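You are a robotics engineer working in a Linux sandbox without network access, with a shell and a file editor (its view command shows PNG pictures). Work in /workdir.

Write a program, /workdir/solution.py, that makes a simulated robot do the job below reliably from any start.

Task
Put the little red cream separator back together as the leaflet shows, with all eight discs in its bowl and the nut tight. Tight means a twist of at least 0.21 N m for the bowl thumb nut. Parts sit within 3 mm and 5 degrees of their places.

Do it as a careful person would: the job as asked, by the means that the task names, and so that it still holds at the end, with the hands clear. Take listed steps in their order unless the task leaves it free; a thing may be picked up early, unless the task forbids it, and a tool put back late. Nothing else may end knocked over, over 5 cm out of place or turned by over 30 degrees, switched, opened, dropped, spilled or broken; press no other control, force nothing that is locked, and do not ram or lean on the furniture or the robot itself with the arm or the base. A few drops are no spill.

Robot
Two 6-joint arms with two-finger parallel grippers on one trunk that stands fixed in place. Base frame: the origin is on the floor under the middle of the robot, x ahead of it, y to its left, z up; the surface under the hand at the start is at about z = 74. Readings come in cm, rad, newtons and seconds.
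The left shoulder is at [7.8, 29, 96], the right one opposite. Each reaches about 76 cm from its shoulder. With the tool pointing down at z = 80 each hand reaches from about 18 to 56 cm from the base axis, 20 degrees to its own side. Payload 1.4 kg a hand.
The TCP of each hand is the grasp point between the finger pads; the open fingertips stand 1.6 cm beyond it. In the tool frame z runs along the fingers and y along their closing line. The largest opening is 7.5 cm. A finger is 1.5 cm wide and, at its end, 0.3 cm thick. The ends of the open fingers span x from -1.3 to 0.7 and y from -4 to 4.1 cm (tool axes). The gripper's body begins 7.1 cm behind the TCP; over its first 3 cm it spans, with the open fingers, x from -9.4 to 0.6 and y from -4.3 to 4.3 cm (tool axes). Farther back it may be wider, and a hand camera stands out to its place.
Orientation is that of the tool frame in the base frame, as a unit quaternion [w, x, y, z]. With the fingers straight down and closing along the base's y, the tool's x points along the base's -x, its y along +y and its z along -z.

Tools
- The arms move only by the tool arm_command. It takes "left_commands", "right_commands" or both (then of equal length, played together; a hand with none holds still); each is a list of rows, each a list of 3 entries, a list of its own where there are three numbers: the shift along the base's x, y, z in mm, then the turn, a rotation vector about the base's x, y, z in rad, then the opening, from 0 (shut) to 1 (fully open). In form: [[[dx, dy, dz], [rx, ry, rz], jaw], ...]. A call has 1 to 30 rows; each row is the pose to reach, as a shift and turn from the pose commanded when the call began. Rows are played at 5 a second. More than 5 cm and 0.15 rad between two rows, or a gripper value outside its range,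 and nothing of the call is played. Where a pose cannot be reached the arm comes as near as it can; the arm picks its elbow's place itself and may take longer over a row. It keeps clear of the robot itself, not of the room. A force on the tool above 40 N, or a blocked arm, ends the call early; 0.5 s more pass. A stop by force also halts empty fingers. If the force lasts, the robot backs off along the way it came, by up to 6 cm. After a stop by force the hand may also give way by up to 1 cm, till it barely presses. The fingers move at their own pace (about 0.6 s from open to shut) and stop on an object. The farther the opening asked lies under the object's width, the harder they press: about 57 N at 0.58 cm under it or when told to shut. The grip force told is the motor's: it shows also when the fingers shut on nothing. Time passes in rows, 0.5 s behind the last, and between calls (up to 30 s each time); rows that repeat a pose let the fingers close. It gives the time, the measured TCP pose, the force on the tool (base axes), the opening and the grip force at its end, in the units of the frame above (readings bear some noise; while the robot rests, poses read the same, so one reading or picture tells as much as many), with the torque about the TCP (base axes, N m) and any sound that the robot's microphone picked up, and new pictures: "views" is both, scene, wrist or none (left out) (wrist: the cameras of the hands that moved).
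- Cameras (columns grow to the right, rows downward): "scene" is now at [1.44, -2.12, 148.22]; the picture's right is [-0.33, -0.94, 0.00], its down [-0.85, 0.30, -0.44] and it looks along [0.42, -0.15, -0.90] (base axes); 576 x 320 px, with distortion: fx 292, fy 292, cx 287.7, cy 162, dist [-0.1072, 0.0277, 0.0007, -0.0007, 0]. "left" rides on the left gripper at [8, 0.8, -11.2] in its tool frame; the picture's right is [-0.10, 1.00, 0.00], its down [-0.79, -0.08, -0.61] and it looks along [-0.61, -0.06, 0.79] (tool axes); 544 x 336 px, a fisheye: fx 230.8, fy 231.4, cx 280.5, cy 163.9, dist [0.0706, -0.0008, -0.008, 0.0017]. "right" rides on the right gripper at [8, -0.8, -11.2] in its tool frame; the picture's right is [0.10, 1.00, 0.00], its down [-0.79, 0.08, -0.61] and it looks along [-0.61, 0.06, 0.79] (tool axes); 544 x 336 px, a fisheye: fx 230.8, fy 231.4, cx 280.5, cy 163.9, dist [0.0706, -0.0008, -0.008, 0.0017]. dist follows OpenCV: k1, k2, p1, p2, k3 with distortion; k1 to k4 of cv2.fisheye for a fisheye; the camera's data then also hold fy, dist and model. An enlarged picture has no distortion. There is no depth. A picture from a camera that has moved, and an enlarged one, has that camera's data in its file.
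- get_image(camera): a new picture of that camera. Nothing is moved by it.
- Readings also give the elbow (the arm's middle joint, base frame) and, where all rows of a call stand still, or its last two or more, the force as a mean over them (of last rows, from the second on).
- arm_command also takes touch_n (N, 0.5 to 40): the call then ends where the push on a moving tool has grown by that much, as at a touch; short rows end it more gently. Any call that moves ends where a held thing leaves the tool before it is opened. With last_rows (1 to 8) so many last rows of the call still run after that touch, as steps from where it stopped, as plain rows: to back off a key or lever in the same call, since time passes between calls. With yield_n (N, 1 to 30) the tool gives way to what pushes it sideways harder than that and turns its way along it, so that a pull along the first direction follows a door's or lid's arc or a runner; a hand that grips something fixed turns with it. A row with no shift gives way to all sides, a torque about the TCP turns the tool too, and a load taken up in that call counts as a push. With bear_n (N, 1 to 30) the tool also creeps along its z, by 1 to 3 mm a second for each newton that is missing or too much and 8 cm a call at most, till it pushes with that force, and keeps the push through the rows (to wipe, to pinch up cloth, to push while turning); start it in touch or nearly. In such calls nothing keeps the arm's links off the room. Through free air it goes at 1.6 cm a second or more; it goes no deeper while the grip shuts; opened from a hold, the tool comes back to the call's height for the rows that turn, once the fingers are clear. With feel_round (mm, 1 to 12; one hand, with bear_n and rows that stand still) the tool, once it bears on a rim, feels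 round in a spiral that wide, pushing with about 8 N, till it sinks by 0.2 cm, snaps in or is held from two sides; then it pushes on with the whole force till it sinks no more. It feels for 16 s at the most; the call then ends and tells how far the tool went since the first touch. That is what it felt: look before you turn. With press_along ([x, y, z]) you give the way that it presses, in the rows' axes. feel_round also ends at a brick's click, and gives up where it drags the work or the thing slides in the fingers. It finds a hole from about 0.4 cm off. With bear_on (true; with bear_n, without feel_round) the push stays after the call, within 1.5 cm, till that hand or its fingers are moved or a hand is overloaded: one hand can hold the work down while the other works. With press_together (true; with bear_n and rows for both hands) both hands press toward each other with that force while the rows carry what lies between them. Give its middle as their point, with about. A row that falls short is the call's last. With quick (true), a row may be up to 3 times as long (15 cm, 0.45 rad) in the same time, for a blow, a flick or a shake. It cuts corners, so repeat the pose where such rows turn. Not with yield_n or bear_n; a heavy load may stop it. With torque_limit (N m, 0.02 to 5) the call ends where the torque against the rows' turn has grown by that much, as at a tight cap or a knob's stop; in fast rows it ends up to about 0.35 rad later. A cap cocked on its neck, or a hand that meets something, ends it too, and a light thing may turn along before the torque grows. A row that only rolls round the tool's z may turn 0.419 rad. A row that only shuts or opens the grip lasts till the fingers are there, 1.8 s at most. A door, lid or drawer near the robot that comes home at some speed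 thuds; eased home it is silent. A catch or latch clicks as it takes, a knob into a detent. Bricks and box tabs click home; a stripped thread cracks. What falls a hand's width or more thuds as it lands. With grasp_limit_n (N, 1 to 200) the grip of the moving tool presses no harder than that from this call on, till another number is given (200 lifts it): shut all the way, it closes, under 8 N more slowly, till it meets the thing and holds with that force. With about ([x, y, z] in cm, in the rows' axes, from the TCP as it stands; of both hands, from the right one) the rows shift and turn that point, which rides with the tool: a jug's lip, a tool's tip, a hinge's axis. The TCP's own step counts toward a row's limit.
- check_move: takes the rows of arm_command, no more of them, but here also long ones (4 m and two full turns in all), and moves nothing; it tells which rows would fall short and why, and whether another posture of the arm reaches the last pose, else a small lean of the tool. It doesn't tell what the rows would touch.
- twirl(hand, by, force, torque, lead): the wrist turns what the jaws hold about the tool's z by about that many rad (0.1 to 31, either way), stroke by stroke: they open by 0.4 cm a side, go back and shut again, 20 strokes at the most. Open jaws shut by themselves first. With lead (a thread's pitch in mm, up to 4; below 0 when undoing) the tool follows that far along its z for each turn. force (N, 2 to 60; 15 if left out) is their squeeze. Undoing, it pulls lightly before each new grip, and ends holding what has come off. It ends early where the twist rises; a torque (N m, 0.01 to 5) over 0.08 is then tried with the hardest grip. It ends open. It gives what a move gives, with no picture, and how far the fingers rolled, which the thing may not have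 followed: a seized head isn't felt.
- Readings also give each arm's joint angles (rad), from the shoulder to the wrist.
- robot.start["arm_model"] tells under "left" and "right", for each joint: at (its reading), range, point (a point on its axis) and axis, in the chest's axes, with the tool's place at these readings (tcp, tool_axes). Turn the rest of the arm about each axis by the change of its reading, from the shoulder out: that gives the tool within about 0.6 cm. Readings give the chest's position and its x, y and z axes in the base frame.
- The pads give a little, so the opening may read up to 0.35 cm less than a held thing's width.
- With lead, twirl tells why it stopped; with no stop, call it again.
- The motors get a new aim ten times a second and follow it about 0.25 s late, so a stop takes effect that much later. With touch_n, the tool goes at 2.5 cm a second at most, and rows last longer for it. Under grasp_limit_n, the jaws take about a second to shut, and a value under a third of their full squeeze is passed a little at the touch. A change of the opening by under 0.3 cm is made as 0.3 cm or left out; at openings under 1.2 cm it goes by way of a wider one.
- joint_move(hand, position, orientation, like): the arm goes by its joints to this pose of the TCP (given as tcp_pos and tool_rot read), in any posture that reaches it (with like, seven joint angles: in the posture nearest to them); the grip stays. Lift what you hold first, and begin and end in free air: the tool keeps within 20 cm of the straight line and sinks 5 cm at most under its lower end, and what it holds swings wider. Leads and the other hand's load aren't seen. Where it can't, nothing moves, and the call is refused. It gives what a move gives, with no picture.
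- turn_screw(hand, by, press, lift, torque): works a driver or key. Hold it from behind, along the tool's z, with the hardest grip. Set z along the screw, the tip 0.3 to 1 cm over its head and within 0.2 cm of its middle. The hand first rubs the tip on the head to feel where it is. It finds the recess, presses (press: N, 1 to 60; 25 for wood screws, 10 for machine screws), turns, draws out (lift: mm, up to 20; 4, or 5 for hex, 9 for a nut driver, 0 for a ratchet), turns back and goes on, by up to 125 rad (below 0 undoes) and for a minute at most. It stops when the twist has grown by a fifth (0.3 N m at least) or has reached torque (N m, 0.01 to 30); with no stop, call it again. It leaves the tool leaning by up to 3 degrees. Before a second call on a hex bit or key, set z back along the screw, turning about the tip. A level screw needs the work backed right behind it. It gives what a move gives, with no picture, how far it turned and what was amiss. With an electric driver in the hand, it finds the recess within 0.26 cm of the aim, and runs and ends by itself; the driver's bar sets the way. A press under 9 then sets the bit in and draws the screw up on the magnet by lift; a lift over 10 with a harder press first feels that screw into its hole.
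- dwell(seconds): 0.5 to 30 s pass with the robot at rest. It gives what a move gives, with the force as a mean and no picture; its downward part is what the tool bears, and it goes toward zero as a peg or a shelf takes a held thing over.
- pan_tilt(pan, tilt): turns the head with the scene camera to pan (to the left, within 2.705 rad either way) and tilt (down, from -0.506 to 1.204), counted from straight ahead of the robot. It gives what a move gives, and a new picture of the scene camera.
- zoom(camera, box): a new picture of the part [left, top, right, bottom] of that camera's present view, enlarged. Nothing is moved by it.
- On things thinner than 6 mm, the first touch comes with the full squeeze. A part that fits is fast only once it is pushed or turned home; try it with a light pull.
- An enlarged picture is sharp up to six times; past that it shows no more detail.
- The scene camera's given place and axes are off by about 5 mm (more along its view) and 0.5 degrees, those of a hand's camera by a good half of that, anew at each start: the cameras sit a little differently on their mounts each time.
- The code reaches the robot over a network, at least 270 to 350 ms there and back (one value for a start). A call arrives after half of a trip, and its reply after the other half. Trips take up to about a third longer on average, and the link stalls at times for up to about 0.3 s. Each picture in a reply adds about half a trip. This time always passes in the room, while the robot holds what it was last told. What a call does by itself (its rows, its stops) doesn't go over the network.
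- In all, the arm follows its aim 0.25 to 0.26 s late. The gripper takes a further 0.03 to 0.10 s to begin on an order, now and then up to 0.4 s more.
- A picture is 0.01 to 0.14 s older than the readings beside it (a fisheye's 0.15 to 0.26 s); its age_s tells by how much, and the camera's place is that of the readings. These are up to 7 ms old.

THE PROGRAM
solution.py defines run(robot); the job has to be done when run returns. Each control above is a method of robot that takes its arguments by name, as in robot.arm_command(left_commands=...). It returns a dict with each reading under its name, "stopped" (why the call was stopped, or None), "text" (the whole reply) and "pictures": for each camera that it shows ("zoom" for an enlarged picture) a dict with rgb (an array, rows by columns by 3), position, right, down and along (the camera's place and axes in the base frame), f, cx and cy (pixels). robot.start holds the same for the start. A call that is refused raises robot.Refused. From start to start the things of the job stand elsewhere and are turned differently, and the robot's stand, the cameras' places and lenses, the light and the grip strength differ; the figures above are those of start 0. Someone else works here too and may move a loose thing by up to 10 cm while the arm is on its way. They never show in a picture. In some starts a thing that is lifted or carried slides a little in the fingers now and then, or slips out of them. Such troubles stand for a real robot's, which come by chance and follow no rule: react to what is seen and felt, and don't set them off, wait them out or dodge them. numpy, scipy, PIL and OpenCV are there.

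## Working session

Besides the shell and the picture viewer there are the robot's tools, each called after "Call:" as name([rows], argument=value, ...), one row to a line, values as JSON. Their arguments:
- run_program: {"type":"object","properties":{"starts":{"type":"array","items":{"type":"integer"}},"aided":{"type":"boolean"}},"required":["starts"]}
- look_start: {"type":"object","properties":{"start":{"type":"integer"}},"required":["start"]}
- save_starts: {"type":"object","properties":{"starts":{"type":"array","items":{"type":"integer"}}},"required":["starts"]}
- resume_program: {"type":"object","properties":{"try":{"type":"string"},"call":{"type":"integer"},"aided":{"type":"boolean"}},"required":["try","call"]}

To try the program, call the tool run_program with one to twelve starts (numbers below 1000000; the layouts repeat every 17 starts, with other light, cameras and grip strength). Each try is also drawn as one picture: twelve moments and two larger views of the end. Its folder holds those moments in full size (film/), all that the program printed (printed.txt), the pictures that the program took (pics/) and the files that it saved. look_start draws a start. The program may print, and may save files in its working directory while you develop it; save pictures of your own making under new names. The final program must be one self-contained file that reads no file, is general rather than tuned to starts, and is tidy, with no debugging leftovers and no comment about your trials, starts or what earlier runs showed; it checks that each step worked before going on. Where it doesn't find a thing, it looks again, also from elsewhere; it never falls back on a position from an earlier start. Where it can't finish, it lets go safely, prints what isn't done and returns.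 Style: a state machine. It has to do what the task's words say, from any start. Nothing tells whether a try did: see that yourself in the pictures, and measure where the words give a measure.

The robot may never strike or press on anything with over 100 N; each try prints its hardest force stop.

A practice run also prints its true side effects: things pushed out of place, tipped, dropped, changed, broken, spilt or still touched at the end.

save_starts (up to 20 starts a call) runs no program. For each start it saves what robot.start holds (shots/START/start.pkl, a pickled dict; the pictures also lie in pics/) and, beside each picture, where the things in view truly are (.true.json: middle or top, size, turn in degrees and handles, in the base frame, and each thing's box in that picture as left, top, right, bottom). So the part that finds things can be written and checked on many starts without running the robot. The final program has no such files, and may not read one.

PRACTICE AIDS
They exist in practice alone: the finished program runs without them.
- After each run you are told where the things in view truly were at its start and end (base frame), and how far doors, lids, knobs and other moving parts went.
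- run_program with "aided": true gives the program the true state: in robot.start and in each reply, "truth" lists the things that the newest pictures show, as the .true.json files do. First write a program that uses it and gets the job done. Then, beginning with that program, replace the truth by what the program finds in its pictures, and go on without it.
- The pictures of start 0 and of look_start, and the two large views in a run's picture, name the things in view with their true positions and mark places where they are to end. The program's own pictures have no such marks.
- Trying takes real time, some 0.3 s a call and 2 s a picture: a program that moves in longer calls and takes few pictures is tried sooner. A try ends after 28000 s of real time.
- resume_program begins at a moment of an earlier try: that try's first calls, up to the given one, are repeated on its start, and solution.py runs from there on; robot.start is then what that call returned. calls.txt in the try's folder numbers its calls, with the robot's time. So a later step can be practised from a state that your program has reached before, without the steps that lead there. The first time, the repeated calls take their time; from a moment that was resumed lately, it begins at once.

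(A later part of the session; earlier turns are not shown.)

```bash
cd /workdir; cat dev/src/d_arm.py
```

```text
# ---------------------------------------------------------------- the arms

JOINTS = [0, 1, 3, 4, 5, 6]
LEAST_BEND = 0.17       # of the elbow
FULL_OPENING = 7.5
GREATEST_LEAD = np.array([1.5, 1.5, 3.0, 0.06, 0.06, 0.06])
FAST, BRISK, SLOW = 4.0, 1.5, 0.5       # cm per row


class Slipped(Exception):
    """What the hand held has left it."""


class Blocked(Exception):
    """An arm has not got to where it was sent."""


def tool_axes(heading, tilt):
    """Fingers down and closing level; they lean forward by tilt toward the heading."""
    angles = np.stack(np.broadcast_arrays(heading, -np.asarray(tilt)), -1)
    return Rotation.from_euler("ZY", angles).as_matrix() * [-1, 1, -1]


def in_short_steps(poses):
    """All but the first of the poses, with more between those that are too far apart for one row."""
    steps = []
    for a, b in zip(poses, poses[1:]):
        twist = twist_to(a, b)
        count = 1 + int(max(np.linalg.norm(twist[:3]) / 4.8, np.linalg.norm(twist[3:]) / 0.145))
        steps += [motion(twist * (k + 1) / count, a[:3, 3]) @ a for k in range(count)]
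    return steps


class Kinematics:
    """A turret, three parallel pitch joints, a side joint and a roll joint."""

    def __init__(self, model, chest):
        self.rest = np.array(model["at"])[JOINTS]
        self.limits = np.array(model["range"])[JOINTS]
        self.points = np.array(model["point"])[JOINTS] + chest
        self.axes = unit(np.array(model["axis"])[JOINTS])
        self.tool = pose(np.array(model["tcp"]) + chest, orthonormal(model["tool_axes"]))
        turret, shoulder, elbow, pitch, side, roll = self.points
        wrist = roll + self.axes[5] * ((side - roll) @ self.axes[5])
        self.wrist = apply(inverse(self.tool), wrist)
        self.links = np.linalg.norm([elbow - shoulder, pitch - elbow, wrist - pitch], axis=1)
        self.offset = np.linalg.norm((shoulder - turret)[:2])
        self.zero, natural = self.angles(self.tool[None])[:2]
        self.signs = np.sign((natural[0] * self.axes).sum(1))

    def angles(self, T):
        """Geometric joint angles of the tool poses, their axes, and how far the elbow is stretched."""
        wrist = T[:, :3, :3] @ self.wrist + T[:, :3, 3]
        fingers = T[:, :3, 2]
        out = unit((wrist - self.points[0]) * [1, 1, 0])
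        across = np.cross(UP, out)
        pitch = np.arctan2((fingers * out).sum(1), fingers[:, 2]) % (2 * np.pi)
        link = np.sin(pitch)[:, None] * out + np.cos(pitch)[:, None] * UP
        hinge = np.cross(link, across)
        side = np.arcsin(np.clip((fingers * across).sum(1), -1, 1))
        roll = np.arctan2(-(T[:, :3, 1] * hinge).sum(1), (T[:, :3, 0] * hinge).sum(1))
        joint = wrist - self.links[2] * link
        r, z = ((joint - self.points[0]) * out).sum(1) - self.offset, joint[:, 2] - self.points[1, 2]
        upper, fore = self.links[:2]
        bend = np.arccos(np.clip((r * r + z * z - upper ** 2 - fore ** 2) / (2 * upper * fore), -1, np.cos(LEAST_BEND)))
        lift = np.arctan2(r, z) - np.arctan2(fore * np.sin(bend), upper + fore * np.cos(bend))
        angles = np.stack([np.arctan2(out[:, 1], out[:, 0]), lift, bend, pitch - lift - bend, side, roll], 1)
        axes = np.stack([np.broadcast_to(UP, out.shape), across, across, across, hinge, fingers], 1)
        return angles, axes, upper + fore - np.hypot(r, z)

    def solve(self, T):
        """Joint angles for an array of tool poses, and their least margin to a limit (rad)."""
        angles, _, slack = self.angles(T)
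        q = self.rest + self.signs * (angles - self.zero)
        q[:, 5] = wrap(q[:, 5])
        margin = np.minimum(q - self.limits[:, 0], self.limits[:, 1] - q).min(1)
        return q, np.minimum(margin, slack / 6 - 0.05)

    def clipped(self, q):
        return np.clip(q, *(self.limits + [0.015, -0.015]).T)

    def within_reach(self, T):
        """The tool poses, drawn back where the arm can't take them."""
        q, margin = self.solve(T)
        return np.where(margin[:, None, None] > 0.015, T, self.forward(self.clipped(q))[0])

    def forward(self, q):
        """Tool poses, joint axes and joint points for an array of joint angles."""
        D = np.tile(np.eye(4), (len(q), 1, 1))
        axes, points = [], []
        for axis, point, angle in zip(self.axes, self.points, (q - self.rest).T):
            axes.append(D[:, :3, :3] @ axis)
            points.append(D[:, :3, :3] @ point + D[:, :3, 3])
            R = turn(np.outer(angle, axis))
            D = D @ pose(point - R @ point, R)
        return D @ self.tool, np.stack(axes, 1), np.stack(points, 1)


class Calibration:
    """The difference between an arm's readings and its true pose.

    The state holds, six numbers each: joint offsets, sag under weight, gear errors, backlash,
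    the error of the arm's mount, and a local error that fades as the arm moves on.
    """
    LOCAL = np.r_[[0.08] * 3, [0.2 * DEG] * 3]

    def __init__(self, kinematics, belief):
        self.kinematics, self.belief = kinematics, belief
        sigma = np.r_[np.array([1.2, 1.5, 1.5, 2, 2, 2.5]) * DEG, np.array([0, 1, 1.2, 1.5, 1, 1]) * DEG,
                      [0.8 * DEG] * 6, [0.07 * DEG] * 6, [0.6] * 3, [1.0 * DEG] * 3, self.LOCAL]
        self.state = np.zeros(36)
        self.state[18:24] = -np.array([0.12, 0.04, 0.04, 0.04, 0, 0]) * DEG
        belief.renew(self, np.diag(sigma ** 2 + 1e-12))

    def correct(self, step):
        self.state += step

    def factors(self, q, direction):
        """What each group of joint errors is multiplied by, and the derivative of the tool's twist by the joints."""
        tool, axes, points = self.kinematics.forward(q)
        tcp = tool[:, None, :3, 3]
        masses = [(points[:, 1:3].mean(1), 1.2, 2), (points[:, 2:4].mean(1), 1.0, 3),
                  (points[:, 4], 0.5, 4), ((points[:, 5] + tcp[:, 0]) / 2, 1.0, 6)]
        load = sum(mass * (np.cross(UP, centre[:, None] - points) * axes).sum(2) * (np.arange(6) < carriers)
                   for centre, mass, carriers in masses) / 40
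        factors = np.stack(np.broadcast_arrays(1.0, load, q - [0, 0.5, 1.5, 0.7, 1.57, 0], direction), 1)
        return factors, np.concatenate([np.cross(axes, tcp - points), axes], 2).transpose(0, 2, 1)

    def true_poses(self, q, direction):
        bent = q + (self.factors(q, direction)[0] * self.state[:24].reshape(4, 6)).sum(1)
        poses = motion(self.state[24:30], self.kinematics.points[0]) @ self.kinematics.forward(bent)[0]
        return motion(self.state[30:], poses[:, :3, 3]) @ poses

    def rates(self, q, direction):
        """Derivative of the tool's twist by the state."""
        (factors,), (jacobian,) = self.factors(q[None], direction)
        lever = self.kinematics.forward(q[None])[0][0, :3, 3] - self.kinematics.points[0]
        return np.hstack([jacobian * factor for factor in factors] + [carried(lever), np.eye(6)])

    def travel(self, distance):
        keep = np.r_[np.ones(30), np.full(6, np.exp(-distance / 15))]
        self.state *= keep
        self.belief.renew(self, np.diag((1 - keep ** 2) * np.r_[np.zeros(30), self.LOCAL ** 2]), {self: np.diag(keep)})


class Arm:
    """Moves one arm through true poses and keeps track of what it was told and where it is."""

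    def __init__(self, robot, side, belief):
        self.robot, self.side = robot, side
        self.kinematics = Kinematics(robot.start["arm_model"][side], np.array(robot.start["chest position"]))
        self.calibration = Calibration(self.kinematics, belief)
        self.turret = self.kinematics.points[0]
        self.direction = np.zeros(6)
        self.q = None
        self.take_readings(robot.start)
        self.commanded, self.lead = self.read.copy(), np.zeros(6)
        self.jaw = 1.0
        self.lens = robot.start["pictures"][side]
        self.mount = self.told_mount = inverse(self.read) @ camera_pose(self.lens)
        self.calibrated = False

    def take_readings(self, reply):
        w, x, y, z = reply[self.side + "_tool_rot"]
        self.take_pose(pose(reply[self.side + "_tcp_pos"], Rotation.from_quat([x, y, z, w]).as_matrix()))
        self.reply, self.width = reply, reply[self.side + "_width"]

    def take_pose(self, read):
        q = self.kinematics.solve(read[None])[0][0]
        if self.q is not None:
            self.direction = np.clip(self.direction + (q - self.q) / 0.003, -1, 1)
            change = twist_to(self.read, read)
            self.calibration.travel(np.linalg.norm(change[:3]) + 15 * np.linalg.norm(change[3:]))
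        self.read, self.q = read, q

    @property
    def tool(self):
        """The true pose of the tool, as far as it is known."""
        return self.calibration.true_poses(self.q[None], self.direction)[0]

    @property
    def camera(self):
        return self.tool @ self.mount

    def balls(self, tools):
        """Centres, for each of the tool poses, and radii of balls that fill the hand and the wrist."""
        balls = hand_balls(self.mount)
        joints = self.kinematics.forward(self.kinematics.solve(tools)[0])[2]
        links = np.stack([joints[:, 4], joints[:, 3], (2 * joints[:, 3] + joints[:, 2]) / 3], 1)
        return np.concatenate([apply_all(tools, balls[:, :3]), links], 1), np.r_[balls[:, 3] + 0.3, [5.0] * 3]

    def camera_rates(self, pivot):
        rates = carried(pivot - self.tool[:3, 3]) @ self.calibration.rates(self.q, self.direction)
        return {self.calibration: rates}

    def look(self, points):
        """An enlarged picture of the hand camera that holds the points."""
        whole = Picture({**self.lens, "rgb": self.lens["rgb"][:8, :8]})
        whole.T = self.camera
        height, width = self.lens["rgb"].shape[:2]
        pixels = whole.project(points).clip(0, [width, height])
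        half = np.clip(np.ptp(pixels, axis=0).max() / 2 + 12, 100, height / 2 - 1)
        middle = np.clip((pixels.min(0) + pixels.max(0)) / 2, half, [width - half, height - half])
        box = np.r_[middle - half, middle + half].tolist()
        return self.still_picture(lambda: self.robot.zoom(camera=self.side, box=box)["pictures"]["zoom"])

    def look_round(self):
        return self.still_picture(lambda: self.robot.get_image(camera=self.side)["pictures"][self.side])

    def still_picture(self, take):
        """Takes a picture, and takes it again while the arm still swings."""
        for _ in range(5):
            data = take()
            drift = twist_to(self.read @ self.told_mount, camera_pose(data))
            if np.linalg.norm(drift[:3]) < 0.15 and np.linalg.norm(drift[3:]) < 0.45 * DEG:
                break
            self.take_readings(self.robot.dwell(seconds=0.5))
        self.take_pose(camera_pose(data) @ inverse(self.told_mount))
        picture = Picture(data)
        picture.T, picture.source = self.camera, self
        return picture

    def find_fingers(self):
        """Learns where the camera sits on the gripper from the fingertips.  Returns whether they were found."""
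        tips = both_fingers(FINGERTIP, self.width)
        picture = self.look(apply(self.tool, np.concatenate(tips)))
        picture.T = self.told_mount
        fingers = Body([(Wire(tip, 0.08), np.eye(4)) for tip in tips], np.eye(4))
        fit = match(picture, [fingers], [], np.zeros(3), spread(0.3, 0.2 * DEG), tries=5)
        if fit.support > 0.55:
            self.mount = inverse(motion(fit.twist, np.zeros(3))) @ self.told_mount
        return fit.support > 0.55

    def joints_for(self, goals, before=None):
        """The joint readings at which the tool truly has these poses, and their margins to the limits."""
        q, margin = self.kinematics.solve(goals)
        for _ in range(3):
            direction = 0.0 if before is None else np.clip(self.direction + (q - before) / 0.003, -1, 1)
            read = self.kinematics.forward(q)[0] @ inverse(self.calibration.true_poses(q, direction)) @ goals
            q, margin = self.kinematics.solve(read)
        return q, margin

    def leg(self, start, goal, straight):
        """Joint angles along a straight line or along the joints' own arcs."""
        end = self.kinematics.clipped(self.joints_for(goal[None], start)[0][0])
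        first, last = self.kinematics.forward(np.array([start, end]))[0]
        twist = twist_to(first, last)
        count = 2 + int(np.linalg.norm(twist[:3]) + 20 * np.abs(end - start).max())
        shares = np.arange(1, count + 1)[:, None] / count
        if not straight:
            return start + shares * (end - start)
        line = np.array([motion(twist * share, first[:3, 3]) @ first for share in shares])
        return self.kinematics.clipped(self.kinematics.solve(line)[0])

    def trajectory(self, legs):
        """Joint angles, one set a row, along legs of (goal, straight, cm per row), with rounded corners."""
        path, pace = [self.q], []
        for goal, straight, speed in legs:
            q = self.leg(path[-1], goal, straight)
            path.extend(q)
            pace.extend([speed] * len(q))
        path = np.array(path)
        poses = self.kinematics.forward(path)[0]
        shifts = np.linalg.norm(np.diff(poses[:, :3, 3], axis=0), axis=1)
        turns = np.linalg.norm(rotation_vector(poses[1:, :3, :3] @ poses[:-1, :3, :3].transpose(0, 2, 1)), axis=1)
        lengths = np.max([shifts, 30 * turns, 33 * np.abs(np.diff(path[:, :4], axis=0)).max(1)], 0) + 1e-6
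        time = np.r_[0, np.cumsum(lengths / pace)]
        count = int(np.ceil(time[-1]))
        window = np.hanning(2 + int(np.clip(1.5 * min(max(pace), lengths.sum()) + 1, 1, 6)))[1:-1]
        moments = np.arange(2 - len(window), count + len(window)) * time[-1] / count
        return np.stack([np.convolve(np.interp(moments, time, column), window / window.sum(), "valid")
                         for column in path.T], 1)

    def play(self, poses, opening=None, **options):
        """Sends commanded poses.  Returns why the arm stopped early, or None."""
        if opening is not None:
            self.jaw = float(np.clip(opening / FULL_OPENING, 0, 1))
        poses = in_short_steps([self.commanded] + poses)
        for first in range(0, len(poses), 30):
            line = [self.commanded] + poses[first:first + 30]
            rows = [[(10 * twist[:3]).tolist(), twist[3:].tolist(), self.jaw]
                    for T in line[1:] for twist in [twist_to(self.commanded, T)]]
            self.take_readings(self.robot.arm_command(**{self.side + "_commands": rows}, **options))
            stopped = self.reply["stopped"] or ("out of reach" if "out of reach" in self.reply["text"] else None)
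            if stopped:
                self.commanded = self.nearest_on(line) if "row's line" in stopped else self.read.copy()
                if "left the tool" in stopped:
                    raise Slipped
                return stopped
            self.commanded = line[-1]
        return None

    def nearest_on(self, poses):
        """The pose along a line of poses that is nearest to the reading."""
        line = [motion(twist_to(a, b) * share, a[:3, 3]) @ a for a, b in zip(poses, poses[1:])
                for share in np.linspace(0, 1, 6)]
        return min(line, key=lambda T: np.linalg.norm(twist_to(T, self.read) * [1, 1, 1, 10, 10, 10]))

    def move(self, legs, opening=None, free=True, **options):
        """Follows the legs.  The commands lead by as much as the tool last trailed them in free air."""
        poses = self.kinematics.forward(self.trajectory(legs))[0]
        stopped = self.play(list(self.kinematics.within_reach(motion(self.lead, poses[:, :3, 3]) @ poses)),
                            opening, **options)
        if free and not stopped:
            self.take_lead()
        return stopped

    def take_lead(self):
        self.lead = np.clip(twist_to(self.read, self.commanded), -GREATEST_LEAD, GREATEST_LEAD)

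    def settle(self, goal, tolerance, tries=3):
        """Corrects the pose by the readings until it is within the tolerance (level, upright).

        Each correction is a hop, so that the joints' friction always acts as it does on the way down.
        """
        free_lead = self.lead
        for remaining in range(tries, -1, -1):
            self.take_lead()
            if np.any(sizes(self.lead - free_lead) > (0.9, 1.4, 3 * DEG)):
                self.lead = free_lead
                raise Blocked
            if not remaining or np.all(sizes(twist_to(self.tool, goal)) < (*tolerance, 1 * DEG)):
                return
            self.move([(raised(goal, 1.7), True, 0.7), (goal, True, 0.7)], free=False)

    def set_opening(self, opening, rows=1, **options):
        return self.play([self.commanded] * rows, opening, **options)

    def parked(self):
        """A pose at the robot's side, out of the scene camera's view of the table."""
        heading = (40 if self.side == "left" else -78) * DEG
        return pose(self.turret * [1, 1, 0] + [26 * np.cos(heading), 26 * np.sin(heading), 104],
                    tool_axes(heading, 22 * DEG))


class Head:
    """The scene camera."""

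    def __init__(self, robot, belief):
        self.robot, self.belief = robot, belief
        self.view = self.camera = None

    def correct(self, step):
        self.camera = motion(step, self.camera[:3, 3]) @ self.camera

    def camera_rates(self, pivot):
        return {self: carried(pivot - self.camera[:3, 3])}

    def aim(self, pan, tilt):
        self.view = Picture(self.robot.pan_tilt(pan=pan, tilt=tilt)["pictures"]["scene"])
        self.view.source, self.camera = self, self.view.T
        self.belief.renew(self, spread([0.5, 0.5, 0.8], 0.5 * DEG, self.camera[:3, :3]))
        return self.view

    def look(self, point, width):
        """An enlarged picture that spans this width at the point.  The head turns if it has to."""
        self.view.T = self.camera
        if not self.view.shows(self.view.project(point), 25):
            way = point - self.camera[:3, 3]
            self.aim(0.7 * np.arctan2(way[1], way[0]), 1.0)
        span = self.view.focal[0] * width / np.linalg.norm(point - self.camera[:3, 3])
        half = self.view.size * span / self.view.size[0] / 2
        middle = np.clip(self.view.project(point), half, self.view.size - half)
        reply = self.robot.zoom(camera="scene", box=np.r_[middle - half, middle + half].tolist())
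        picture = Picture(reply["pictures"]["zoom"])
        picture.T, picture.source = self.camera, self
        return picture
```

```bash
cd /workdir; cat dev/src/b_vision.py; cat dev/dbg.py; cat dev/build.sh dev/resume.sh dev/lg.sh
```

```text
# ---------------------------------------------------------------- pictures

def camera_pose(data):
    return pose(data["position"], orthonormal([data["right"], data["down"], data["along"]]))


class Picture:
    """An image with its camera; T holds the camera's right, down and viewing axes."""

    def __init__(self, data):
        self.T = camera_pose(data)
        self.focal = np.array([data["f"], data.get("fy", data["f"])])
        self.centre = np.array([data["cx"], data["cy"]])
        self.lens, self.k = data.get("model"), data.get("dist")
        self.rgb = np.asarray(data["rgb"])[..., :3]
        self.size = np.array(self.rgb.shape[1::-1])
        self.tone = cv2.GaussianBlur(16 * np.sqrt(self.rgb.astype(np.float32) + 8), (0, 0), 0.8)
        self.grain = 3 + 3 * float(np.median(np.linalg.norm(self.tone[::4, 1::4] - self.tone[::4, :-1:4], axis=-1)))
        self.maps = {}

    @property
    def eye(self):
        return self.T[:3, 3]

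    def project(self, points):
        local = (np.asarray(points) - self.eye) @ self.T[:3, :3]
        k = self.k
        if self.lens == "fisheye":
            r = np.linalg.norm(local[..., :2], axis=-1, keepdims=True) + 1e-9
            t = np.arctan2(r, local[..., 2:])
            plane = local[..., :2] / r * t * (1 + k[0] * t ** 2 + k[1] * t ** 4 + k[2] * t ** 6 + k[3] * t ** 8)
        else:
            plane = local[..., :2] / np.maximum(local[..., 2:], 1e-3)
            if self.lens is not None:
                r2 = np.minimum((plane ** 2).sum(-1, keepdims=True), 3)
                skew = np.array([k[3], k[2]])
                plane = plane * (1 + k[0] * r2 + k[1] * r2 ** 2 + 2 * (plane @ skew)[..., None]) + r2 * skew
        return plane * self.focal + self.centre

    def shows(self, pixels, margin=3):
        return ((pixels > margin) & (pixels < self.size - 1 - margin)).all(-1)

    def sample(self, pixels, image=None):
        flat = pixels.reshape(-1, 2).astype(np.float32)
        grid = np.resize(flat, (len(flat) // 1024 + 1, 1024, 2))
        values = cv2.remap(self.tone if image is None else image, grid, None, cv2.INTER_LINEAR,
                           borderMode=cv2.BORDER_REPLICATE)
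        return values.reshape(-1, 3)[:len(flat)].reshape(*pixels.shape[:-1], 3)

    def coloured(self, pixels, colour):
        """Tells which pixels have the colour."""
        if colour not in self.maps:
            smooth = cv2.blur(self.rgb, (2, 2)).astype(np.float32)
            self.maps[colour] = np.pad(COLOURS[colour](*smooth.transpose(2, 0, 1)), 1)
        at = np.clip(pixels + 1.5, 0, self.size + 1).astype(int)
        return self.maps[colour][at[..., 1], at[..., 0]]

    def trace(self, points, tangents):
        """Pixels of outline points and the outline's normals there."""
        pixels = self.project(points)
        return pixels, unit(self.project(points + 0.01 * tangents) - pixels)[:, ::-1] * [-1, 1]

    def edges(self, pixels, normals, reach):
        """Offset along each normal to the likeliest edge within reach, and its strength (0 to 1)."""
        offsets = np.arange(-reach - 1, reach + 1.01, 0.5)
        line = pixels[:, None] + offsets[:, None] * normals[:, None]
        aside = 1.5 * normals[:, None, ::-1] * [1, -1]
        left, middle, right = self.sample(np.stack([line - aside, line, line + aside]))
        mean = (left + middle + right) / 3
        across = np.linalg.norm(mean[:, 2:] - mean[:, :-2], axis=-1)
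        along = np.linalg.norm(right - left, axis=-1)[:, 2:-2] / 3
        before, here, after = across[:, :-2], across[:, 1:-1], across[:, 2:]
        sharp = np.maximum(here - 1.5 * along, 0) * (here >= before) * (here > after)
        strength = sharp ** 2 / (sharp ** 2 + self.grain ** 2)
        best = np.arange(len(pixels)), (strength * np.exp(-(offsets[2:-2] / reach) ** 2)).argmax(1)
        bend = np.minimum(before[best] - 2 * here[best] + after[best], -1e-6)
        fine = np.clip(0.25 * (before[best] - after[best]) / bend, -0.5, 0.5)
        return offsets[2:-2][best[1]] + fine, strength[best] * self.shows(pixels)

    def evidence(self, pixels, normals, blur):
        """How much more than its surroundings the picture has of edges with these normals."""
        if blur not in self.maps:
            gx, gy = [cv2.Sobel(self.tone, cv2.CV_32F, *order) / 8 for order in ((1, 0), (0, 1))]
            xx, yy, xy = [(a * b).sum(2) for a, b in ((gx, gx), (gy, gy), (gx, gy))]
            energy = xx + yy + 1e-6
            strength, cos2, sin2 = energy / (energy + self.grain ** 2), (xx - yy) / energy, 2 * xy / energy
            layers = []
            for angle in np.arange(8) * np.pi / 4:
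                fit = np.square(np.square(0.5 + 0.5 * (cos2 * float(np.cos(angle)) + sin2 * float(np.sin(angle)))))
                layer = cv2.GaussianBlur(strength * fit, (0, 0), blur)
                layers.append(layer - cv2.blur(layer, (int(10 * blur) | 1,) * 2))
            self.maps[blur] = np.pad(np.stack(layers), ((0, 0), (1, 1), (1, 1)))
        direction = np.round(np.arctan2(normals[..., 1], normals[..., 0]) * 8 / np.pi).astype(int) % 8
        at = np.clip(pixels + 1.5, 0, self.size + 1).astype(int)
        return self.maps[blur][direction, at[..., 1], at[..., 0]]


# ---------------------------------------------------------------- fitting outlines

@dataclass
class Fit:
    twist: np.ndarray     # lays the bodies on what the picture shows
    info: np.ndarray      # information that the picture gives about the twist
    support: float        # share of the visible outline that lies on edges
    count: int            # visible outline points


def visible_outline(picture, bodies, screens, margin=3):
    points, tangents = [np.zeros((0, 3))], [np.zeros((0, 3))]
    for body in bodies:
        p, t = body.outline(picture.eye)
        seen = picture.shows(picture.project(p), margin) & ((p - picture.eye) @ picture.T[:3, 2] > 1)
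        p, t = p[seen], t[seen]
        for other in itertools.chain(bodies, screens):
            if other is not body and len(p):
                seen = ~other.hides(p + 0.03 * unit(picture.eye - p), picture.eye)
                p, t = p[seen], t[seen]
        points.append(p)
        tangents.append(t)
    return np.concatenate(points), np.concatenate(tangents)


def displaced(bodies, move):
    return [Body(body.pieces, move @ body.T) for body in bodies]


def pixel_rates(picture, points, pivot):
    """Derivative of the pixels by a twist about the pivot: points by 2 by 6."""
    here = picture.project(points)
    shift = np.stack([picture.project(points + 1e-3 * axis) - here for axis in np.eye(3)], -1) * 1e3
    return np.concatenate([shift, np.cross((points - pivot)[:, None], shift)], -1)


def snap(picture, outline, pivot, prior, twist, reaches):
    """Draws an outline, given at twist zero, onto the edges.  prior: information about the twist."""
    points, tangents = outline
    noise = 1.0 + len(points) / 100
    info = np.zeros((6, 6))
    for reach in reaches:
        move = motion(twist, pivot)
        moved = apply(move, points)
        pixels, normals = picture.trace(moved, tangents @ move[:3, :3].T)
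        offset, strength = picture.edges(pixels, normals, reach)
        rates = np.einsum("ni,nij->nj", normals, pixel_rates(picture, moved, pivot + twist[:3]))
        step, scale = np.zeros(6), max(0.8, reach / 2.5)
        for _ in range(4):
            weighted = rates.T * (strength / (1 + ((offset - rates @ step) / scale) ** 2) ** 2 / noise)
            info = weighted @ rates
            step = np.linalg.solve(info + prior, weighted @ offset - prior @ twist)
        twist = twist + step
    agreement = strength * np.exp(-0.5 * ((offset - rates @ step) / 0.9) ** 2)
    return twist, info, float(agreement.mean())


def guesses(picture, outline, pivot, covariance, count):
    """Twists within the covariance at which the outline falls on many edges, best first."""
    thin = max(1, len(outline[0]) // 300)
    points, tangents = outline[0][::thin], outline[1][::thin]
    rates = pixel_rates(picture, points, pivot)
    root = np.linalg.cholesky(covariance)
    values, vectors = np.linalg.eigh(np.einsum("nia,nib->ab", rates @ root, rates @ root) / len(points))
    blur = 2.0 if values[-1] < 20 ** 2 else 3.0
    ranges = [np.arange(-n, n + 1) * 1.4 * blur / sigma for sigma in np.sqrt(values[-4:] + 1e-9)
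              for n in [min(int(2.7 * sigma / (1.4 * blur)), 30)]]
    grid = np.stack(np.meshgrid(*ranges), -1).reshape(-1, 4)
    grid = grid[np.argsort((grid ** 2).sum(1))[:30000]]
    grid = grid[(grid ** 2).sum(1) < 3.2 ** 2]
    twists = grid @ (root @ vectors[:, -4:]).T
    pixels, normals = picture.trace(points, tangents)
    scores = np.concatenate([picture.evidence(pixels + np.einsum("nij,kj->kni", rates, chunk), normals, blur).mean(1)
                             for chunk in np.array_split(twists, len(twists) // 2000 + 1)])
    scores = scores * (1 - 0.015 * (grid ** 2).sum(1))
    chosen = []
    while len(chosen) < count and scores.max() > -np.inf:
        best = scores.argmax()
        chosen.append(twists[best])
        scores[(grid - grid[best]) ** 2 @ values[-4:] < (2.5 * blur) ** 2] = -np.inf
    return chosen


def match(picture, bodies, screens, pivot, covariance, tries=3):
    """Fits the bodies as one rigid group to the picture.  The screens hide them and stay put."""
    prior = np.linalg.inv(covariance)
    outline = visible_outline(picture, bodies, screens)
    if len(outline[0]) < 20:
        return Fit(np.zeros(6), np.zeros((6, 6)), 0.0, 0)
    coarse = [part[::max(1, len(part) // 400)] for part in outline]
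    starts = guesses(picture, outline, pivot, covariance, tries) if tries else [np.zeros(6)]
    results = [snap(picture, coarse, pivot, prior, start, (7, 5, 4, 3, 2)) for start in starts]
    twist = max(results, key=lambda r: r[2] - 0.002 * r[0] @ prior @ r[0])[0]
    move = motion(twist, pivot)
    points, tangents = visible_outline(picture, displaced(bodies, move), screens)
    if len(points) < 20:
        return Fit(np.zeros(6), np.zeros((6, 6)), 0.0, 0)
    outline = apply(inverse(move), points), tangents @ move[:3, :3]
    twist, info, support = snap(picture, outline, pivot, prior, twist, (3, 2, 2))
    return Fit(twist, info, support, len(points))


def search(picture, kind, guess, reach, count):
    """Likely poses of a part, best first: the guess, shifted level by up to reach (x, y)."""
    centre = guess[:3, 3]
    distance = np.linalg.norm(centre - picture.eye)
    tile = distance / 7
    cells = int(np.ceil(picture.focal[0] / 7 / 3.5))
    steps = (np.arange(cells) + 0.5) * tile / cells - tile / 2
    offsets = np.stack(np.meshgrid(steps, steps, 0), -1).reshape(-1, 3)
    places, scores = [np.zeros((0, 3))], [np.zeros(0)]
    for x, y in itertools.product(*[np.arange(-r + tile / 2, r + tile / 2, tile) for r in reach]):
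        body = Body(solid(kind.shape), pose((x, y, 0)) @ guess)
        if not picture.shows(picture.project(body.middle), -picture.focal[0] / 14):
            continue
        surface = body.surface(picture.eye)
        surface = surface[::max(1, len(surface) // 24)]
        share = picture.coloured(picture.project(surface + offsets[:, None]), kind.colour).mean(1)
        likely = share > 0.4
        if likely.any():
            points, tangents = body.outline(picture.eye)
            thin = max(1, len(points) // 100)
            pixels, normals = picture.trace(points[::thin], tangents[::thin])
            shifts = picture.project(body.middle + offsets[likely]) - picture.project(body.middle)
            places.append(body.position + offsets[likely])
            scores.append(picture.evidence(pixels + shifts[:, None], normals, 2.0).mean(1) * share[likely])
    places, scores = np.concatenate(places), np.concatenate(scores)
    best = []
    while len(best) < count and len(scores) and scores.max() > 0.02:
        place = places[scores.argmax()]
        best.append(pose(place, guess[:3, :3]))
        scores[np.linalg.norm(places - place, axis=1) < 0.7 * kind.shape.radius] = 0
    return best


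# ---------------------------------------------------------------- what is known, and how well

class Belief:
    """One Kalman filter over the errors of all its members: arms, scene camera and parts.

    A measured quantity is given as rates: for each member, its derivative by that member's error.
    """

    def __init__(self):
        self.slots, self.covariance = {}, np.zeros((0, 0))

    def matrix(self, rates):
        matrix = np.zeros((len(next(iter(rates.values()))), len(self.covariance)))
        for member, block in rates.items():
            matrix[:, self.slots[member]] = block
        return matrix

    def uncertainty(self, rates):
        matrix = self.matrix(rates)
        return matrix @ self.covariance @ matrix.T

    def renew(self, member, noise, rates=None):
        """From now on the member's error is this quantity plus noise."""
        if member not in self.slots:
            self.slots[member] = slice(len(self.covariance), len(self.covariance) + len(noise))
            self.covariance = np.pad(self.covariance, (0, len(noise)))
        slot = self.slots[member]
        change = np.eye(len(self.covariance))
        change[slot] = self.matrix(rates) if rates else 0
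        self.covariance = change @ self.covariance @ change.T
        self.covariance[slot, slot] += noise

    def loosen(self, member, noise):
        self.covariance[self.slots[member], self.slots[member]] += noise

    def update(self, rates, prior, fit):
        """Takes in a fit that was made with this prior: the quantity's uncertainty plus the fit's own noise."""
        gain = self.covariance @ self.matrix(rates).T @ np.linalg.inv(prior)
        self.covariance -= gain @ (prior - np.linalg.inv(np.linalg.inv(prior) + fit.info)) @ gain.T
        self.covariance = (self.covariance + self.covariance.T) / 2
        step = gain @ fit.twist
        for member, slot in self.slots.items():
            member.correct(step[slot])

# ---- dev harness
import pickle, time, zlib, base64, traceback, io
np.set_printoptions(precision=2,suppress=True,linewidth=200)
class Counter:
    def __init__(s,robot,n=0): s._r=robot; s.n=n; s.start=robot.start; s.Refused=robot.Refused; s.clock=0
    def __getattr__(s,name):
        f=getattr(s._r,name)
        def g(**k):
            r=f(**k); REC.append((s.n+1,name,k,{a:b for a,b in r.items() if a!='pictures'})); s.n+=1; s.clock=r.get('clock',s.clock); s.truth=r.get('truth')
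            if 'sound' in r.get('text','').lower() or 'heard' in r.get('text','').lower(): LOG.append(f"   [{s.n}] SOUND "+' | '.join(l for l in r['text'].split('\n') if 'sound' in l.lower() or 'heard' in l.lower())[:200])
            if r.get('stopped') and 'by as much as was asked' not in r['stopped']: LOG.append(f"   [{s.n}] STOP "+str(r['stopped'])[:200])
            return r
        return g
LOG=[]; REC=[]
def fmt(x):
    if isinstance(x,Fit): return 'fit(%.2f/%d %s %s)'%(x.support,x.count,x.twist[:3].round(2),(x.twist[3:]/DEG).round(1))
    if isinstance(x,np.ndarray) and x.shape==(6,): return '%s %s'%(x[:3].round(2),(x[3:]/DEG).round(1))
    if isinstance(x,(list,tuple)): return ' '.join(fmt(y) for y in x)
    if isinstance(x,float): return '%.2f'%x
    return str(x)
TRUE_NAME={'thumb nut':'nut','float':'float','tank':'tank','plug':'plug'}
def truth_text(job,truth,what):
    if not truth or job.part is None: return ''
    if isinstance(truth,dict): truth=sum([v if isinstance(v,list) else [v] for v in truth.values()],[])
    if job.part.kind is NUT and not job.load: return ' '+' '.join('%s%s t%s y%s'%(t['name'][5:],np.array(t['centre']),t.get('tilt'),t.get('yaw')) for t in truth if isinstance(t,dict) and t.get('name') in('bowl base','bowl hood'))
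    body=job.held if job.load else job.part; name=job.part.kind.name
    c=[t for t in truth if isinstance(t,dict) and TRUE_NAME.get(name,name) in t.get('name','') and 'centre' in t and (name!='float' or 'chamber' not in t['name'])]
    if not c: return ''
    t=min(c,key=lambda t:np.linalg.norm(np.array(t['centre'])-body.middle))
    return ' T%s t%s y%s'%((np.array(t['centre'])-body.middle).round(2),t.get('tilt'),t.get('yaw'))+(' z%s'%t.get('foot_top_z') if what=='verify' else '')
def note(job,*what):
    n=job.robot.n; items=[]; tail=''
    for x in what:
        if isinstance(x,Picture):
            a=x.source if isinstance(x.source,Arm) else None
            d=dict(rgb=x.rgb,T=x.T.copy(),f=x.focal,c=x.centre,lens=x.lens,k=x.k,what=what[0],parts=[(p.kind.name,p.T.copy(),p.holder is not None) for p in job.world.parts],held=(job.part.kind.name,job.held.T) if job.load else None,tool=a.tool if a else None,width=a.width if a else None)
            d['rgb']=cv2.imencode('.png',x.rgb)[1].tobytes(); d['truth']=job.robot.__dict__.get('truth')
            pickle.dump(d,open(f'p{n:04d}.pkl','wb')); tail=truth_text(job,d['truth'],what[0])
        else: items.append(fmt(x))
    a=job.arm
    if a is not None and what[0] in('descend','closed','lifted','inserted','twist'): items.append('F%s g%.0f'%(np.array(a.reply[a.side+'_force']).round(0),a.reply.get(a.side+'_grip_force',0))+(' L'+fmt(a.lead) if what[0]=='lifted' and job.part.kind is TANK else ''))
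    LOG.append(f"  [{n} {job.robot.clock:.0f}s] "+' '.join(items)+tail)
Job.note=note
def statics():
    S={'k'+k.name:k for k in KINDS}; S.update({'p'+k.name:k.pieces for k in KINDS}); S.update({'s%d'%i:s for i,s in enumerate(STEPS)}); S.update(PEG=PEG,BARS=BARS,SOCKET=SOCKET,ringshape=RING.shape)
    S.update({'c'+n:v for n,v in globals().items() if isinstance(v,type) and n in('Job','World','Belief','Head','Arm','Part','Body','Plan','Kinematics','Calibration','Picture','Grip')}); return S
def freeze(job):
    S={id(v):k for k,v in statics().items()}; S[id(job.robot)]='robot'
    class P(pickle.Pickler):
        def persistent_id(s,o):
            if isinstance(o,Picture): return 'view' if o is job.world.head.view else 'none'
            if isinstance(o,np.ndarray) and o.dtype==np.uint8 and o.ndim==3: return 'img%d,%d'%o.shape[:2]
            return S.get(id(o))
    b=io.BytesIO(); v=job.world.head.view; pickle.dump(None if v is None else dict(position=v.T[:3,3],right=v.T[:3,0],down=v.T[:3,1],along=v.T[:3,2],f=v.focal[0],fy=v.focal[1],cx=v.centre[0],cy=v.centre[1],model=v.lens,dist=v.k),b); P(b).dump(job); return zlib.compress(b.getvalue())
def thaw(blob,robot):
    b=io.BytesIO(zlib.decompress(blob)); v=pickle.load(b); S=statics(); S['robot']=robot; S['none']=None
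    if v: S['view']=Picture({**v,'rgb':np.zeros((320,576,3),np.uint8)})
    class U(pickle.Unpickler):
        def persistent_load(s,k): return np.zeros((*map(int,k[3:].split(',')),3),np.uint8) if k.startswith('img') else S[k]
    job=U(b).load()
    if v: S['view'].source=job.world.head
    return job
_route=route
def route(world,arm,goal,load=None):
    legs=_route(world,arm,goal,load); tips=np.vstack([finger_points(arm.width)]+([load.points()] if load else [])); j=arm.trajectory(legs) if DEEP else None
    if DEEP:
        T=arm.calibration.true_poses(j,0.0); g=np.minimum(hand_clearance(world,arm,T,arm.width),clearance(world,apply_all(T,tips)))
        if g.min()<min(g[0],g[-1],1.5)-.4: LOG.append('   ROUTE gap %.1f (ends %.1f %.1f)'%(g.min(),g[0],g[-1]))
    return legs
RESUME=None; STOP_AT=None; HOOK=None; DEEP=True
def last_look(job):
    if not job.robot.start.get('truth'): return
    for tilt in (.38,.5,.7):
        p=job.world.stand.position; r=job.robot.pan_tilt(pan=float(np.arctan2(p[1],p[0])),tilt=tilt); t=r.get('truth') or []
        if isinstance(t,dict): t=sum([v if isinstance(v,list) else [v] for v in t.values()],[])
        LOG.append('END '+'; '.join('%s %s t%s y%s'%(x['name'],x['centre'],x.get('tilt'),x.get('yaw')) for x in t if isinstance(x,dict) and 'centre' in x and 'disc' not in x['name']))
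def run(robot):
    if RESUME:
        n,name,blob=RESUME; robot=Counter(robot,n); job=thaw(base64.b64decode(blob),robot); state=getattr(job,name)
    else:
        robot=Counter(robot); job=Job(robot); state=job.survey
    t0=time.time(); end='done'
    try:
        if HOOK: state=HOOK(job,state)
        while state:
            name=state.__name__; k=len(STEPS)-len(job.steps)
            if name in('choose','insert','tighten','release','verify','grasp','align','aim','brace','reach_nut','screw','recover','back_off','look_around'): open(f's{robot.n:04d}_{k}-{name}.bin','wb').write(freeze(job))
            if name=='choose' and STOP_AT is not None and k>=STOP_AT: end='stopped'; break
            if name=='approach' and job.plan: LOG.append(f"== step {k} {job.step.kind.name} {job.arm.side} cost {job.plan.cost:.1f} tilt {angle_between(job.plan.hold[:3,2],-UP)/DEG:.0f} at {job.part.position}")
            elif name not in('choose','grasp','lift','carry','align','aim','insert','release','verify','next_step'): LOG.append('-> '+name)
            try: state=state()
            except Slipped: state=job.recover
            except (Blocked,robot.Refused) as e:
                state=job.back_off if job.steps else None
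                LOG.append('   BLOCKED '+repr(e)[:200]+' '+traceback.format_exc().split(', in ')[-1].split()[0]+(' lead '+fmt(twist_to(job.arm.read,job.arm.commanded))+' | '.join(l for l in job.arm.reply['text'].split('\n') if 'reach' in l)[:200] if job.arm else ''))
            except Failure as f: end='FAILURE '+str(f); LOG.append(end); state=job.give_up(f)
            open('log.txt','w').write('\n'.join(LOG)+'\n')
        last_look(job)
    except Exception: end='CRASH '+traceback.format_exc()[-700:]
    pickle.dump((({a:b for a,b in robot.start.items() if a!='pictures'}),REC),open('rec.pkl','wb'))
    LOG.append(end); open('log.txt','w').write('\n'.join(LOG)+'\n')
    print(end,'| step',len(STEPS)-len(job.steps),'setbacks',sum('setback' in l for l in LOG),'real %.0f s'%(time.time()-t0))
#!/bin/bash
# usage: dev/build.sh [extra files appended]
cd /workdir; cat dev/src/*.py > dev/core.py; cat dev/core.py "$@" > solution.py; python3 -m py_compile solution.py
#!/bin/bash
# usage: dev/resume.sh RUN CALL [extra files]
cd /workdir; f=$(ls runs/$1/s$(printf %04d $2)_*.bin | head -1); name=${f##*-}; name=${name%.bin}; shift 2
n=$(basename $f | cut -c2-5 | sed 's/^0*//')
echo "RESUME=($n,'$name','$(base64 -w0 $f)')" > /tmp/resume.py; dev/build.sh dev/dbg.py /tmp/resume.py "$@"; echo $f $(wc -c < solution.py)
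#!/bin/bash
# dev/lg.sh RUN [from-pattern] : compact log
sed -n "/${2:-.}/,\$p" /workdir/runs/$1/log.txt | grep -v 'travel None' | sed 's/-0\. /0 /g; s/-0\.\]/0]/g; s/\([0-9]\)\. /\1 /g; s/\([0-9]\)\.\]/\1]/g; s/\([ [(-]\)0\./\1./g; s/  */ /g; s/\[ /[/g; s/ \]/]/g' | cut -c1-230
```

```bash
cd /workdir; dev/lg.sh 027_start27 "step 18" | head -70; echo; dev/lg.sh 027_start23 "step 18" | head -50
```

```text
== step 18 plug right cost .1 tilt 40 at [50.87 -38.08 75.4]
 [520 1342s] approach fit(.70/88 [.02 -.12 -.14] [.2 0 0])
 [522 1346s] descend [.06 -.03 .09] [0 .1 0] F[0 0 1] g0
 [522 1346s] at grip [.06 -.03 .09] [0 .1 0]
 [523 1348s] closed 2.06 F[1 0 2] g28
 [524 1350s] lifted 2.06 F[0 2 -1] g28
 [526 1358s] tower fit(.61/216 [0 -.06 .12] [-.1 -.1 0])
 [526 1358s] measure fit(.62/109 [.11 .05 -.06] [1.3 -4.4 0])
 [526 1358s] room [4.74 6.58] [.67 .54]
 [528 1364s] tower fit(.52/336 [0 -.02 -.01] [-.1 0 0])
 [528 1364s] measure fit(.68/107 [.09 .03 -.03] [1.2 -2.6 0])
 [528 1364s] room [4.8 6.59] [.6 .47]
 [531 1375s] aim .47 3.29 [-.07 -.1 .06] [-.2 .1 0]
 [534 1377s] tower fit(.54/327 [.01 -.05 .02] [-.1 0 0])
 [534 1377s] measure fit(.68/109 [.03 .01 -.01] [0 0 0])
 [534 1377s] room [4.79 6.59] [.6 .46]
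 [534 1377s] aim .03 .33 [-.03 -.02 .08] [-.1 .3 0]
 [535 1380s] descend 1.30 [.04 .04 2.44] [.7 -1.3 0] F[1 1 6] g28
 [535 1380s] setback does not go onto its seat
 [537 1382s] tower fit(.55/338 [.02 -.02 0] [0 0 0])
 [537 1382s] measure fit(.69/108 [.01 .01 0] [-.2 .9 0])
 [537 1382s] room [4.76 6.59] [.62 .49]
 [537 1382s] aim .04 .31 [.02 .03 -.17] [.1 -.3 0]
 [538 1386s] descend 1.30 [.04 .04 2.46] [.5 -.9 0] F[0 0 6] g28
 [538 1386s] setback does not go onto its seat
 [540 1388s] tower fit(.53/336 [0 .03 .01] [0 0 0])
 [540 1388s] measure fit(.70/108 [-.01 -.01 .02] [-.5 1.7 0])
 [540 1388s] room [4.7 6.58] [.66 .53]
 [543 1398s] aim .34 1.91 [0 .06 -.14] [-.1 0 0]
 [544 1400s] descend 1.30 [.12 .02 2.45] [.8 -2.1 0] F[1 0 7] g28
 [544 1400s] setback does not go onto its seat
 [546 1402s] tower fit(.52/337 [-.02 .02 -.01] [0 0 0])
 [546 1402s] measure fit(.72/108 [-.01 -.01 .04] [-.6 1.8 0])
 [546 1402s] room [4.6 6.57] [.71 .58]
 [548 1409s] aim .36 1.13 [.05 -.04 .03] [-.2 -.1 0]
 [549 1412s] descend 1.30 [.08 .01 2.51] [.8 -1.6 0] F[1 1 7] g28
 [549 1412s] setback does not go onto its seat
 [551 1414s] tower fit(.53/333 [.04 -.05 -.01] [0 0 0])
 [551 1414s] measure fit(.72/108 [-.01 0 .01] [-.6 1.7 0])
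 [551 1414s] room [4.51 6.48] [.76 .63]
 [554 1423s] aim .29 1.02 [-.02 .07 .04] [-.1 .2 0]
 [555 1425s] descend 1.30 [.12 .02 2.51] [.9 -2.2 0] F[0 0 5] g29
 [555 1425s] setback does not go onto its seat
 [557 1428s] tower fit(.51/330 [-.01 -.01 .01] [0 0 0])
 [557 1428s] measure fit(.70/108 [.01 0 .01] [-.3 1.3 0])
 [557 1428s] room [4.42 6.48] [.79 .66]
 [560 1437s] aim .18 .55 [-.01 .03 .04] [.1 .1 0]
 [561 1440s] descend 1.30 [.08 0 2.5] [.8 -1.8 0] F[-2 -1 3] g29
 [561 1440s] setback does not go onto its seat
 [563 1442s] tower fit(.51/323 [0 .01 .01] [0 0 0])
 [563 1442s] measure fit(.70/109 [.01 0 0] [-.3 .9 0])
 [563 1442s] room [4.36 6.43] [.81 .69]
 [564 1445s] aim .14 .14 [.09 .07 -.1] [.2 -.9 0]
 [565 1448s] descend 1.30 [.17 .04 2.48] [.9 -1.6 0] F[0 0 5] g29
 [565 1448s] setback does not go onto its seat
 [567 1450s] tower fit(.53/309 [.02 .01 0] [0 0 0])
 [567 1450s] measure fit(.71/109 [-.01 -.01 .02] [-.3 1.3 0])
 [567 1450s] room [4.28 6.35] [.85 .72]
 [569 1456s] aim .22 .63 [.04 -.01 .05] [.1 -.5 0]
 [570 1459s] descend 1.30 [.08 .03 2.51] [1 -2 0] F[1 1 6] g29
 [570 1459s] setback does not go onto its seat
 [572 1461s] tower fit(.53/308 [.01 -.02 0] [0 0 0])
 [572 1461s] measure fit(.70/109 [.01 0 .01] [-.3 1 0])
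 [572 1461s] room [4.22 6.31] [.87 .75]
 [574 1468s] aim .15 .35 [.03 .06 .02] [0 -.1 0]
 [575 1470s] descend 1.30 [.11 .03 2.51] [1 -2.2 0] F[1 1 5] g29
 [575 1470s] setback does not go onto its seat
 [577 1472s] tower fit(.54/297 [-.02 .02 0] [0 0 0])
 [577 1472s] measure fit(.69/109 [.01 0 0] [-.1 .7 0])
 [577 1472s] room [4.18 6.52] [.89 .77]

== step 18 plug right cost .1 tilt 40 at [54.99 -42.47 75.4]
 [488 1260s] approach fit(.72/89 [-.06 -.16 -.08] [.1 0 0])
 [490 1265s] descend [-.01 -.04 -.1] [.2 -.2 .2] F[-6 2 1] g0
 [490 1265s] at grip [-.01 -.04 -.1] [.2 -.2 .2]
 [491 1267s] closed 2.08 F[-2 1 1] g27
 [492 1269s] lifted 2.08 F[1 0 -2] g27
 [495 1278s] tower fit(.74/186 [.05 -.04 .15] [0 -.2 0])
 [495 1278s] measure fit(.72/109 [-.01 0 -.1] [-.3 -3 0])
 [495 1278s] room [4.62 6.56] [.65 .51]
 [497 1283s] tower fit(.58/338 [-.01 .05 .01] [0 0 0])
 [497 1283s] measure fit(.66/109 [.16 .03 -.03] [1.1 -3.4 0])
 [497 1283s] room [4.73 6.57] [.55 .41]
 [498 1288s] aim .66 3.44 [-.01 -.05 -.02] [-.2 .2 0]
 [499 1288s] tower fit(.60/330 [-.01 0 0] [0 0 0])
 [499 1288s] measure fit(.65/109 [.08 .02 -.05] [.1 -.2 0])
 [499 1288s] room [4.72 6.58] [.55 .4]
 [499 1288s] aim .11 .47 [-.07 -.09 .02] [-.3 .3 0]
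 [500 1291s] descend 1.30 [.15 .03 2.42] [.4 -1.8 0] F[3 1 6] g26
 [500 1291s] setback does not go onto its seat
 [502 1294s] tower fit(.60/341 [.01 -.01 0] [.1 0 0])
 [502 1294s] measure fit(.68/109 [.04 .01 -.01] [-.1 1.3 0])
 [502 1294s] room [4.67 6.58] [.58 .44]
 [503 1298s] aim .05 .48 [.05 .05 .14] [.1 -.5 0]
 [504 1300s] descend 1.30 [-.09 -.07 2.45] [.3 -1.3 0] F[1 0 6] g27
 [504 1300s] setback does not go onto its seat
 [506 1302s] tower fit(.59/340 [0 -.08 -.01] [0 0 0])
 [506 1302s] measure fit(.69/109 [.02 .01 0] [-.1 .6 0])
 [506 1302s] room [4.64 6.57] [.6 .46]
 [508 1309s] aim .08 .04 [-.05 .02 -.02] [.2 -.1 0]
 [509 1312s] descend 1.30 [-.13 -.05 2.44] [.3 -1.5 0] F[2 0 5] g27
 [509 1312s] setback does not go onto its seat
 [511 1314s] tower fit(.58/340 [0 -.05 .03] [0 0 0])
 [511 1314s] measure fit(.68/109 [.05 .01 -.03] [-.1 .9 0])
 [511 1314s] room [4.6 6.58] [.62 .48]
 [513 1321s] aim .15 .31 [.04 -.07 .09] [-.1 -.1 0]
 [514 1323s] descend 1.30 [.04 .03 2.27] [.5 -1.6 0] F[0 1 2] g26
 [514 1323s] setback does not go onto its seat
 [516 1325s] tower fit(.59/337 [.05 .03 -.01] [0 0 0])
 [516 1325s] measure fit(.70/109 [.05 .01 -.01] [-.1 .7 0])
 [516 1325s] room [4.56 6.58] [.64 .5]
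 [518 1332s] aim .10 .12 [-.08 0 -.06] [0 .2 0]
 [519 1334s] descend 1.30 [.31 .06 1.76] [.2 -1.3 0] F[3 0 1] g26
 [520 1336s] descend -.50 [.28 .06 .22] [.4 -1.8 0] F[0 0 3] g26
 [523 1342s] tower fit(.80/191 [-.13 .01 .08] [0 0 0])
 [523 1342s] verify .59 .00 [.03 .02 .07] [-.4 1.4 0]
-> finish
END separator stand [46.1, -20.1, 79.4] t0 y-90.0; bowl base [46.1, -20.1, 86.2] t0 y110.0; bowl ring [46.1, -20.1, 83.9] t0 y-165.0; bowl hood [46.2, -20.2, 87.1] t0 y-145.0; skim milk spout [44.4, -17.4, 85.8] t0 y121.0; cream s
END separator stand [46.1, -20.1, 79.4] t0 y-90.0; bowl base [46.1, -20.1, 86.2] t0 y110.0; bowl ring [46.1, -20.1, 83.9] t0 y-165.0; bowl hood [46.2, -20.2, 87.1] t0 y-145.0; skim milk spout [44.4, -17.4, 85.8] t0 y121.0; cream s
END separator stand [46.1, -20.1, 79.4] t0 y-90.0; bowl base [46.1, -20.1, 86.2] t0 y110.0; bowl ring [46.1, -20.1, 83.9] t0 y-165.0; bowl hood [46.2, -20.2, 87.1] t0 y-145.0; skim milk spout [44.4, -17.4, 85.8] t0 y121.0; cream s
done
```

```bash
cd /workdir/dev; cat show.py; python3 show.py -2 027_start27:534,540,557,577
```

```text
import sys,pickle
from draw import *
K={k.name:k for k in KINDS}
def bodies(d):
    B=[Body(K[n].pieces,T) for n,T,h in d['parts']]
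    if d['held']: B.append(Body(K[d['held'][0]].pieces,d['held'][1]))
    return B
def one(f,raw=False,k=1,gamma=.8):
    d=pickle.load(open(f,'rb')); p=undump(d); B=bodies(d)
    sc=[gripper_body(d['tool'],d['width'])] if d['tool'] is not None else []
    im=overlay(p,[] if raw else B,sc,k=k,gamma=gamma)
    cv2.putText(im,f.split('/')[-2][-9:]+' '+f.split('/')[-1][1:5]+' '+d['what'],(4,14),0,.5,(255,255,0),1); return im
if __name__=='__main__':
    a=sys.argv[1:]; raw='-r' in a; k=2 if '-2' in a else 1; a=[x for x in a if x[0]!='-']
    ims=[]
    for x in a:
        r,ns=x.split(':'); import glob; D=glob.glob(f'/workdir/runs/{r}')[0]
        ims+=[one(f'{D}/p{int(n):04d}.pkl',raw,k) for n in ns.split(',')]
    save(ims,cols=min(len(ims),3 if len(ims)!=4 else 2))
```

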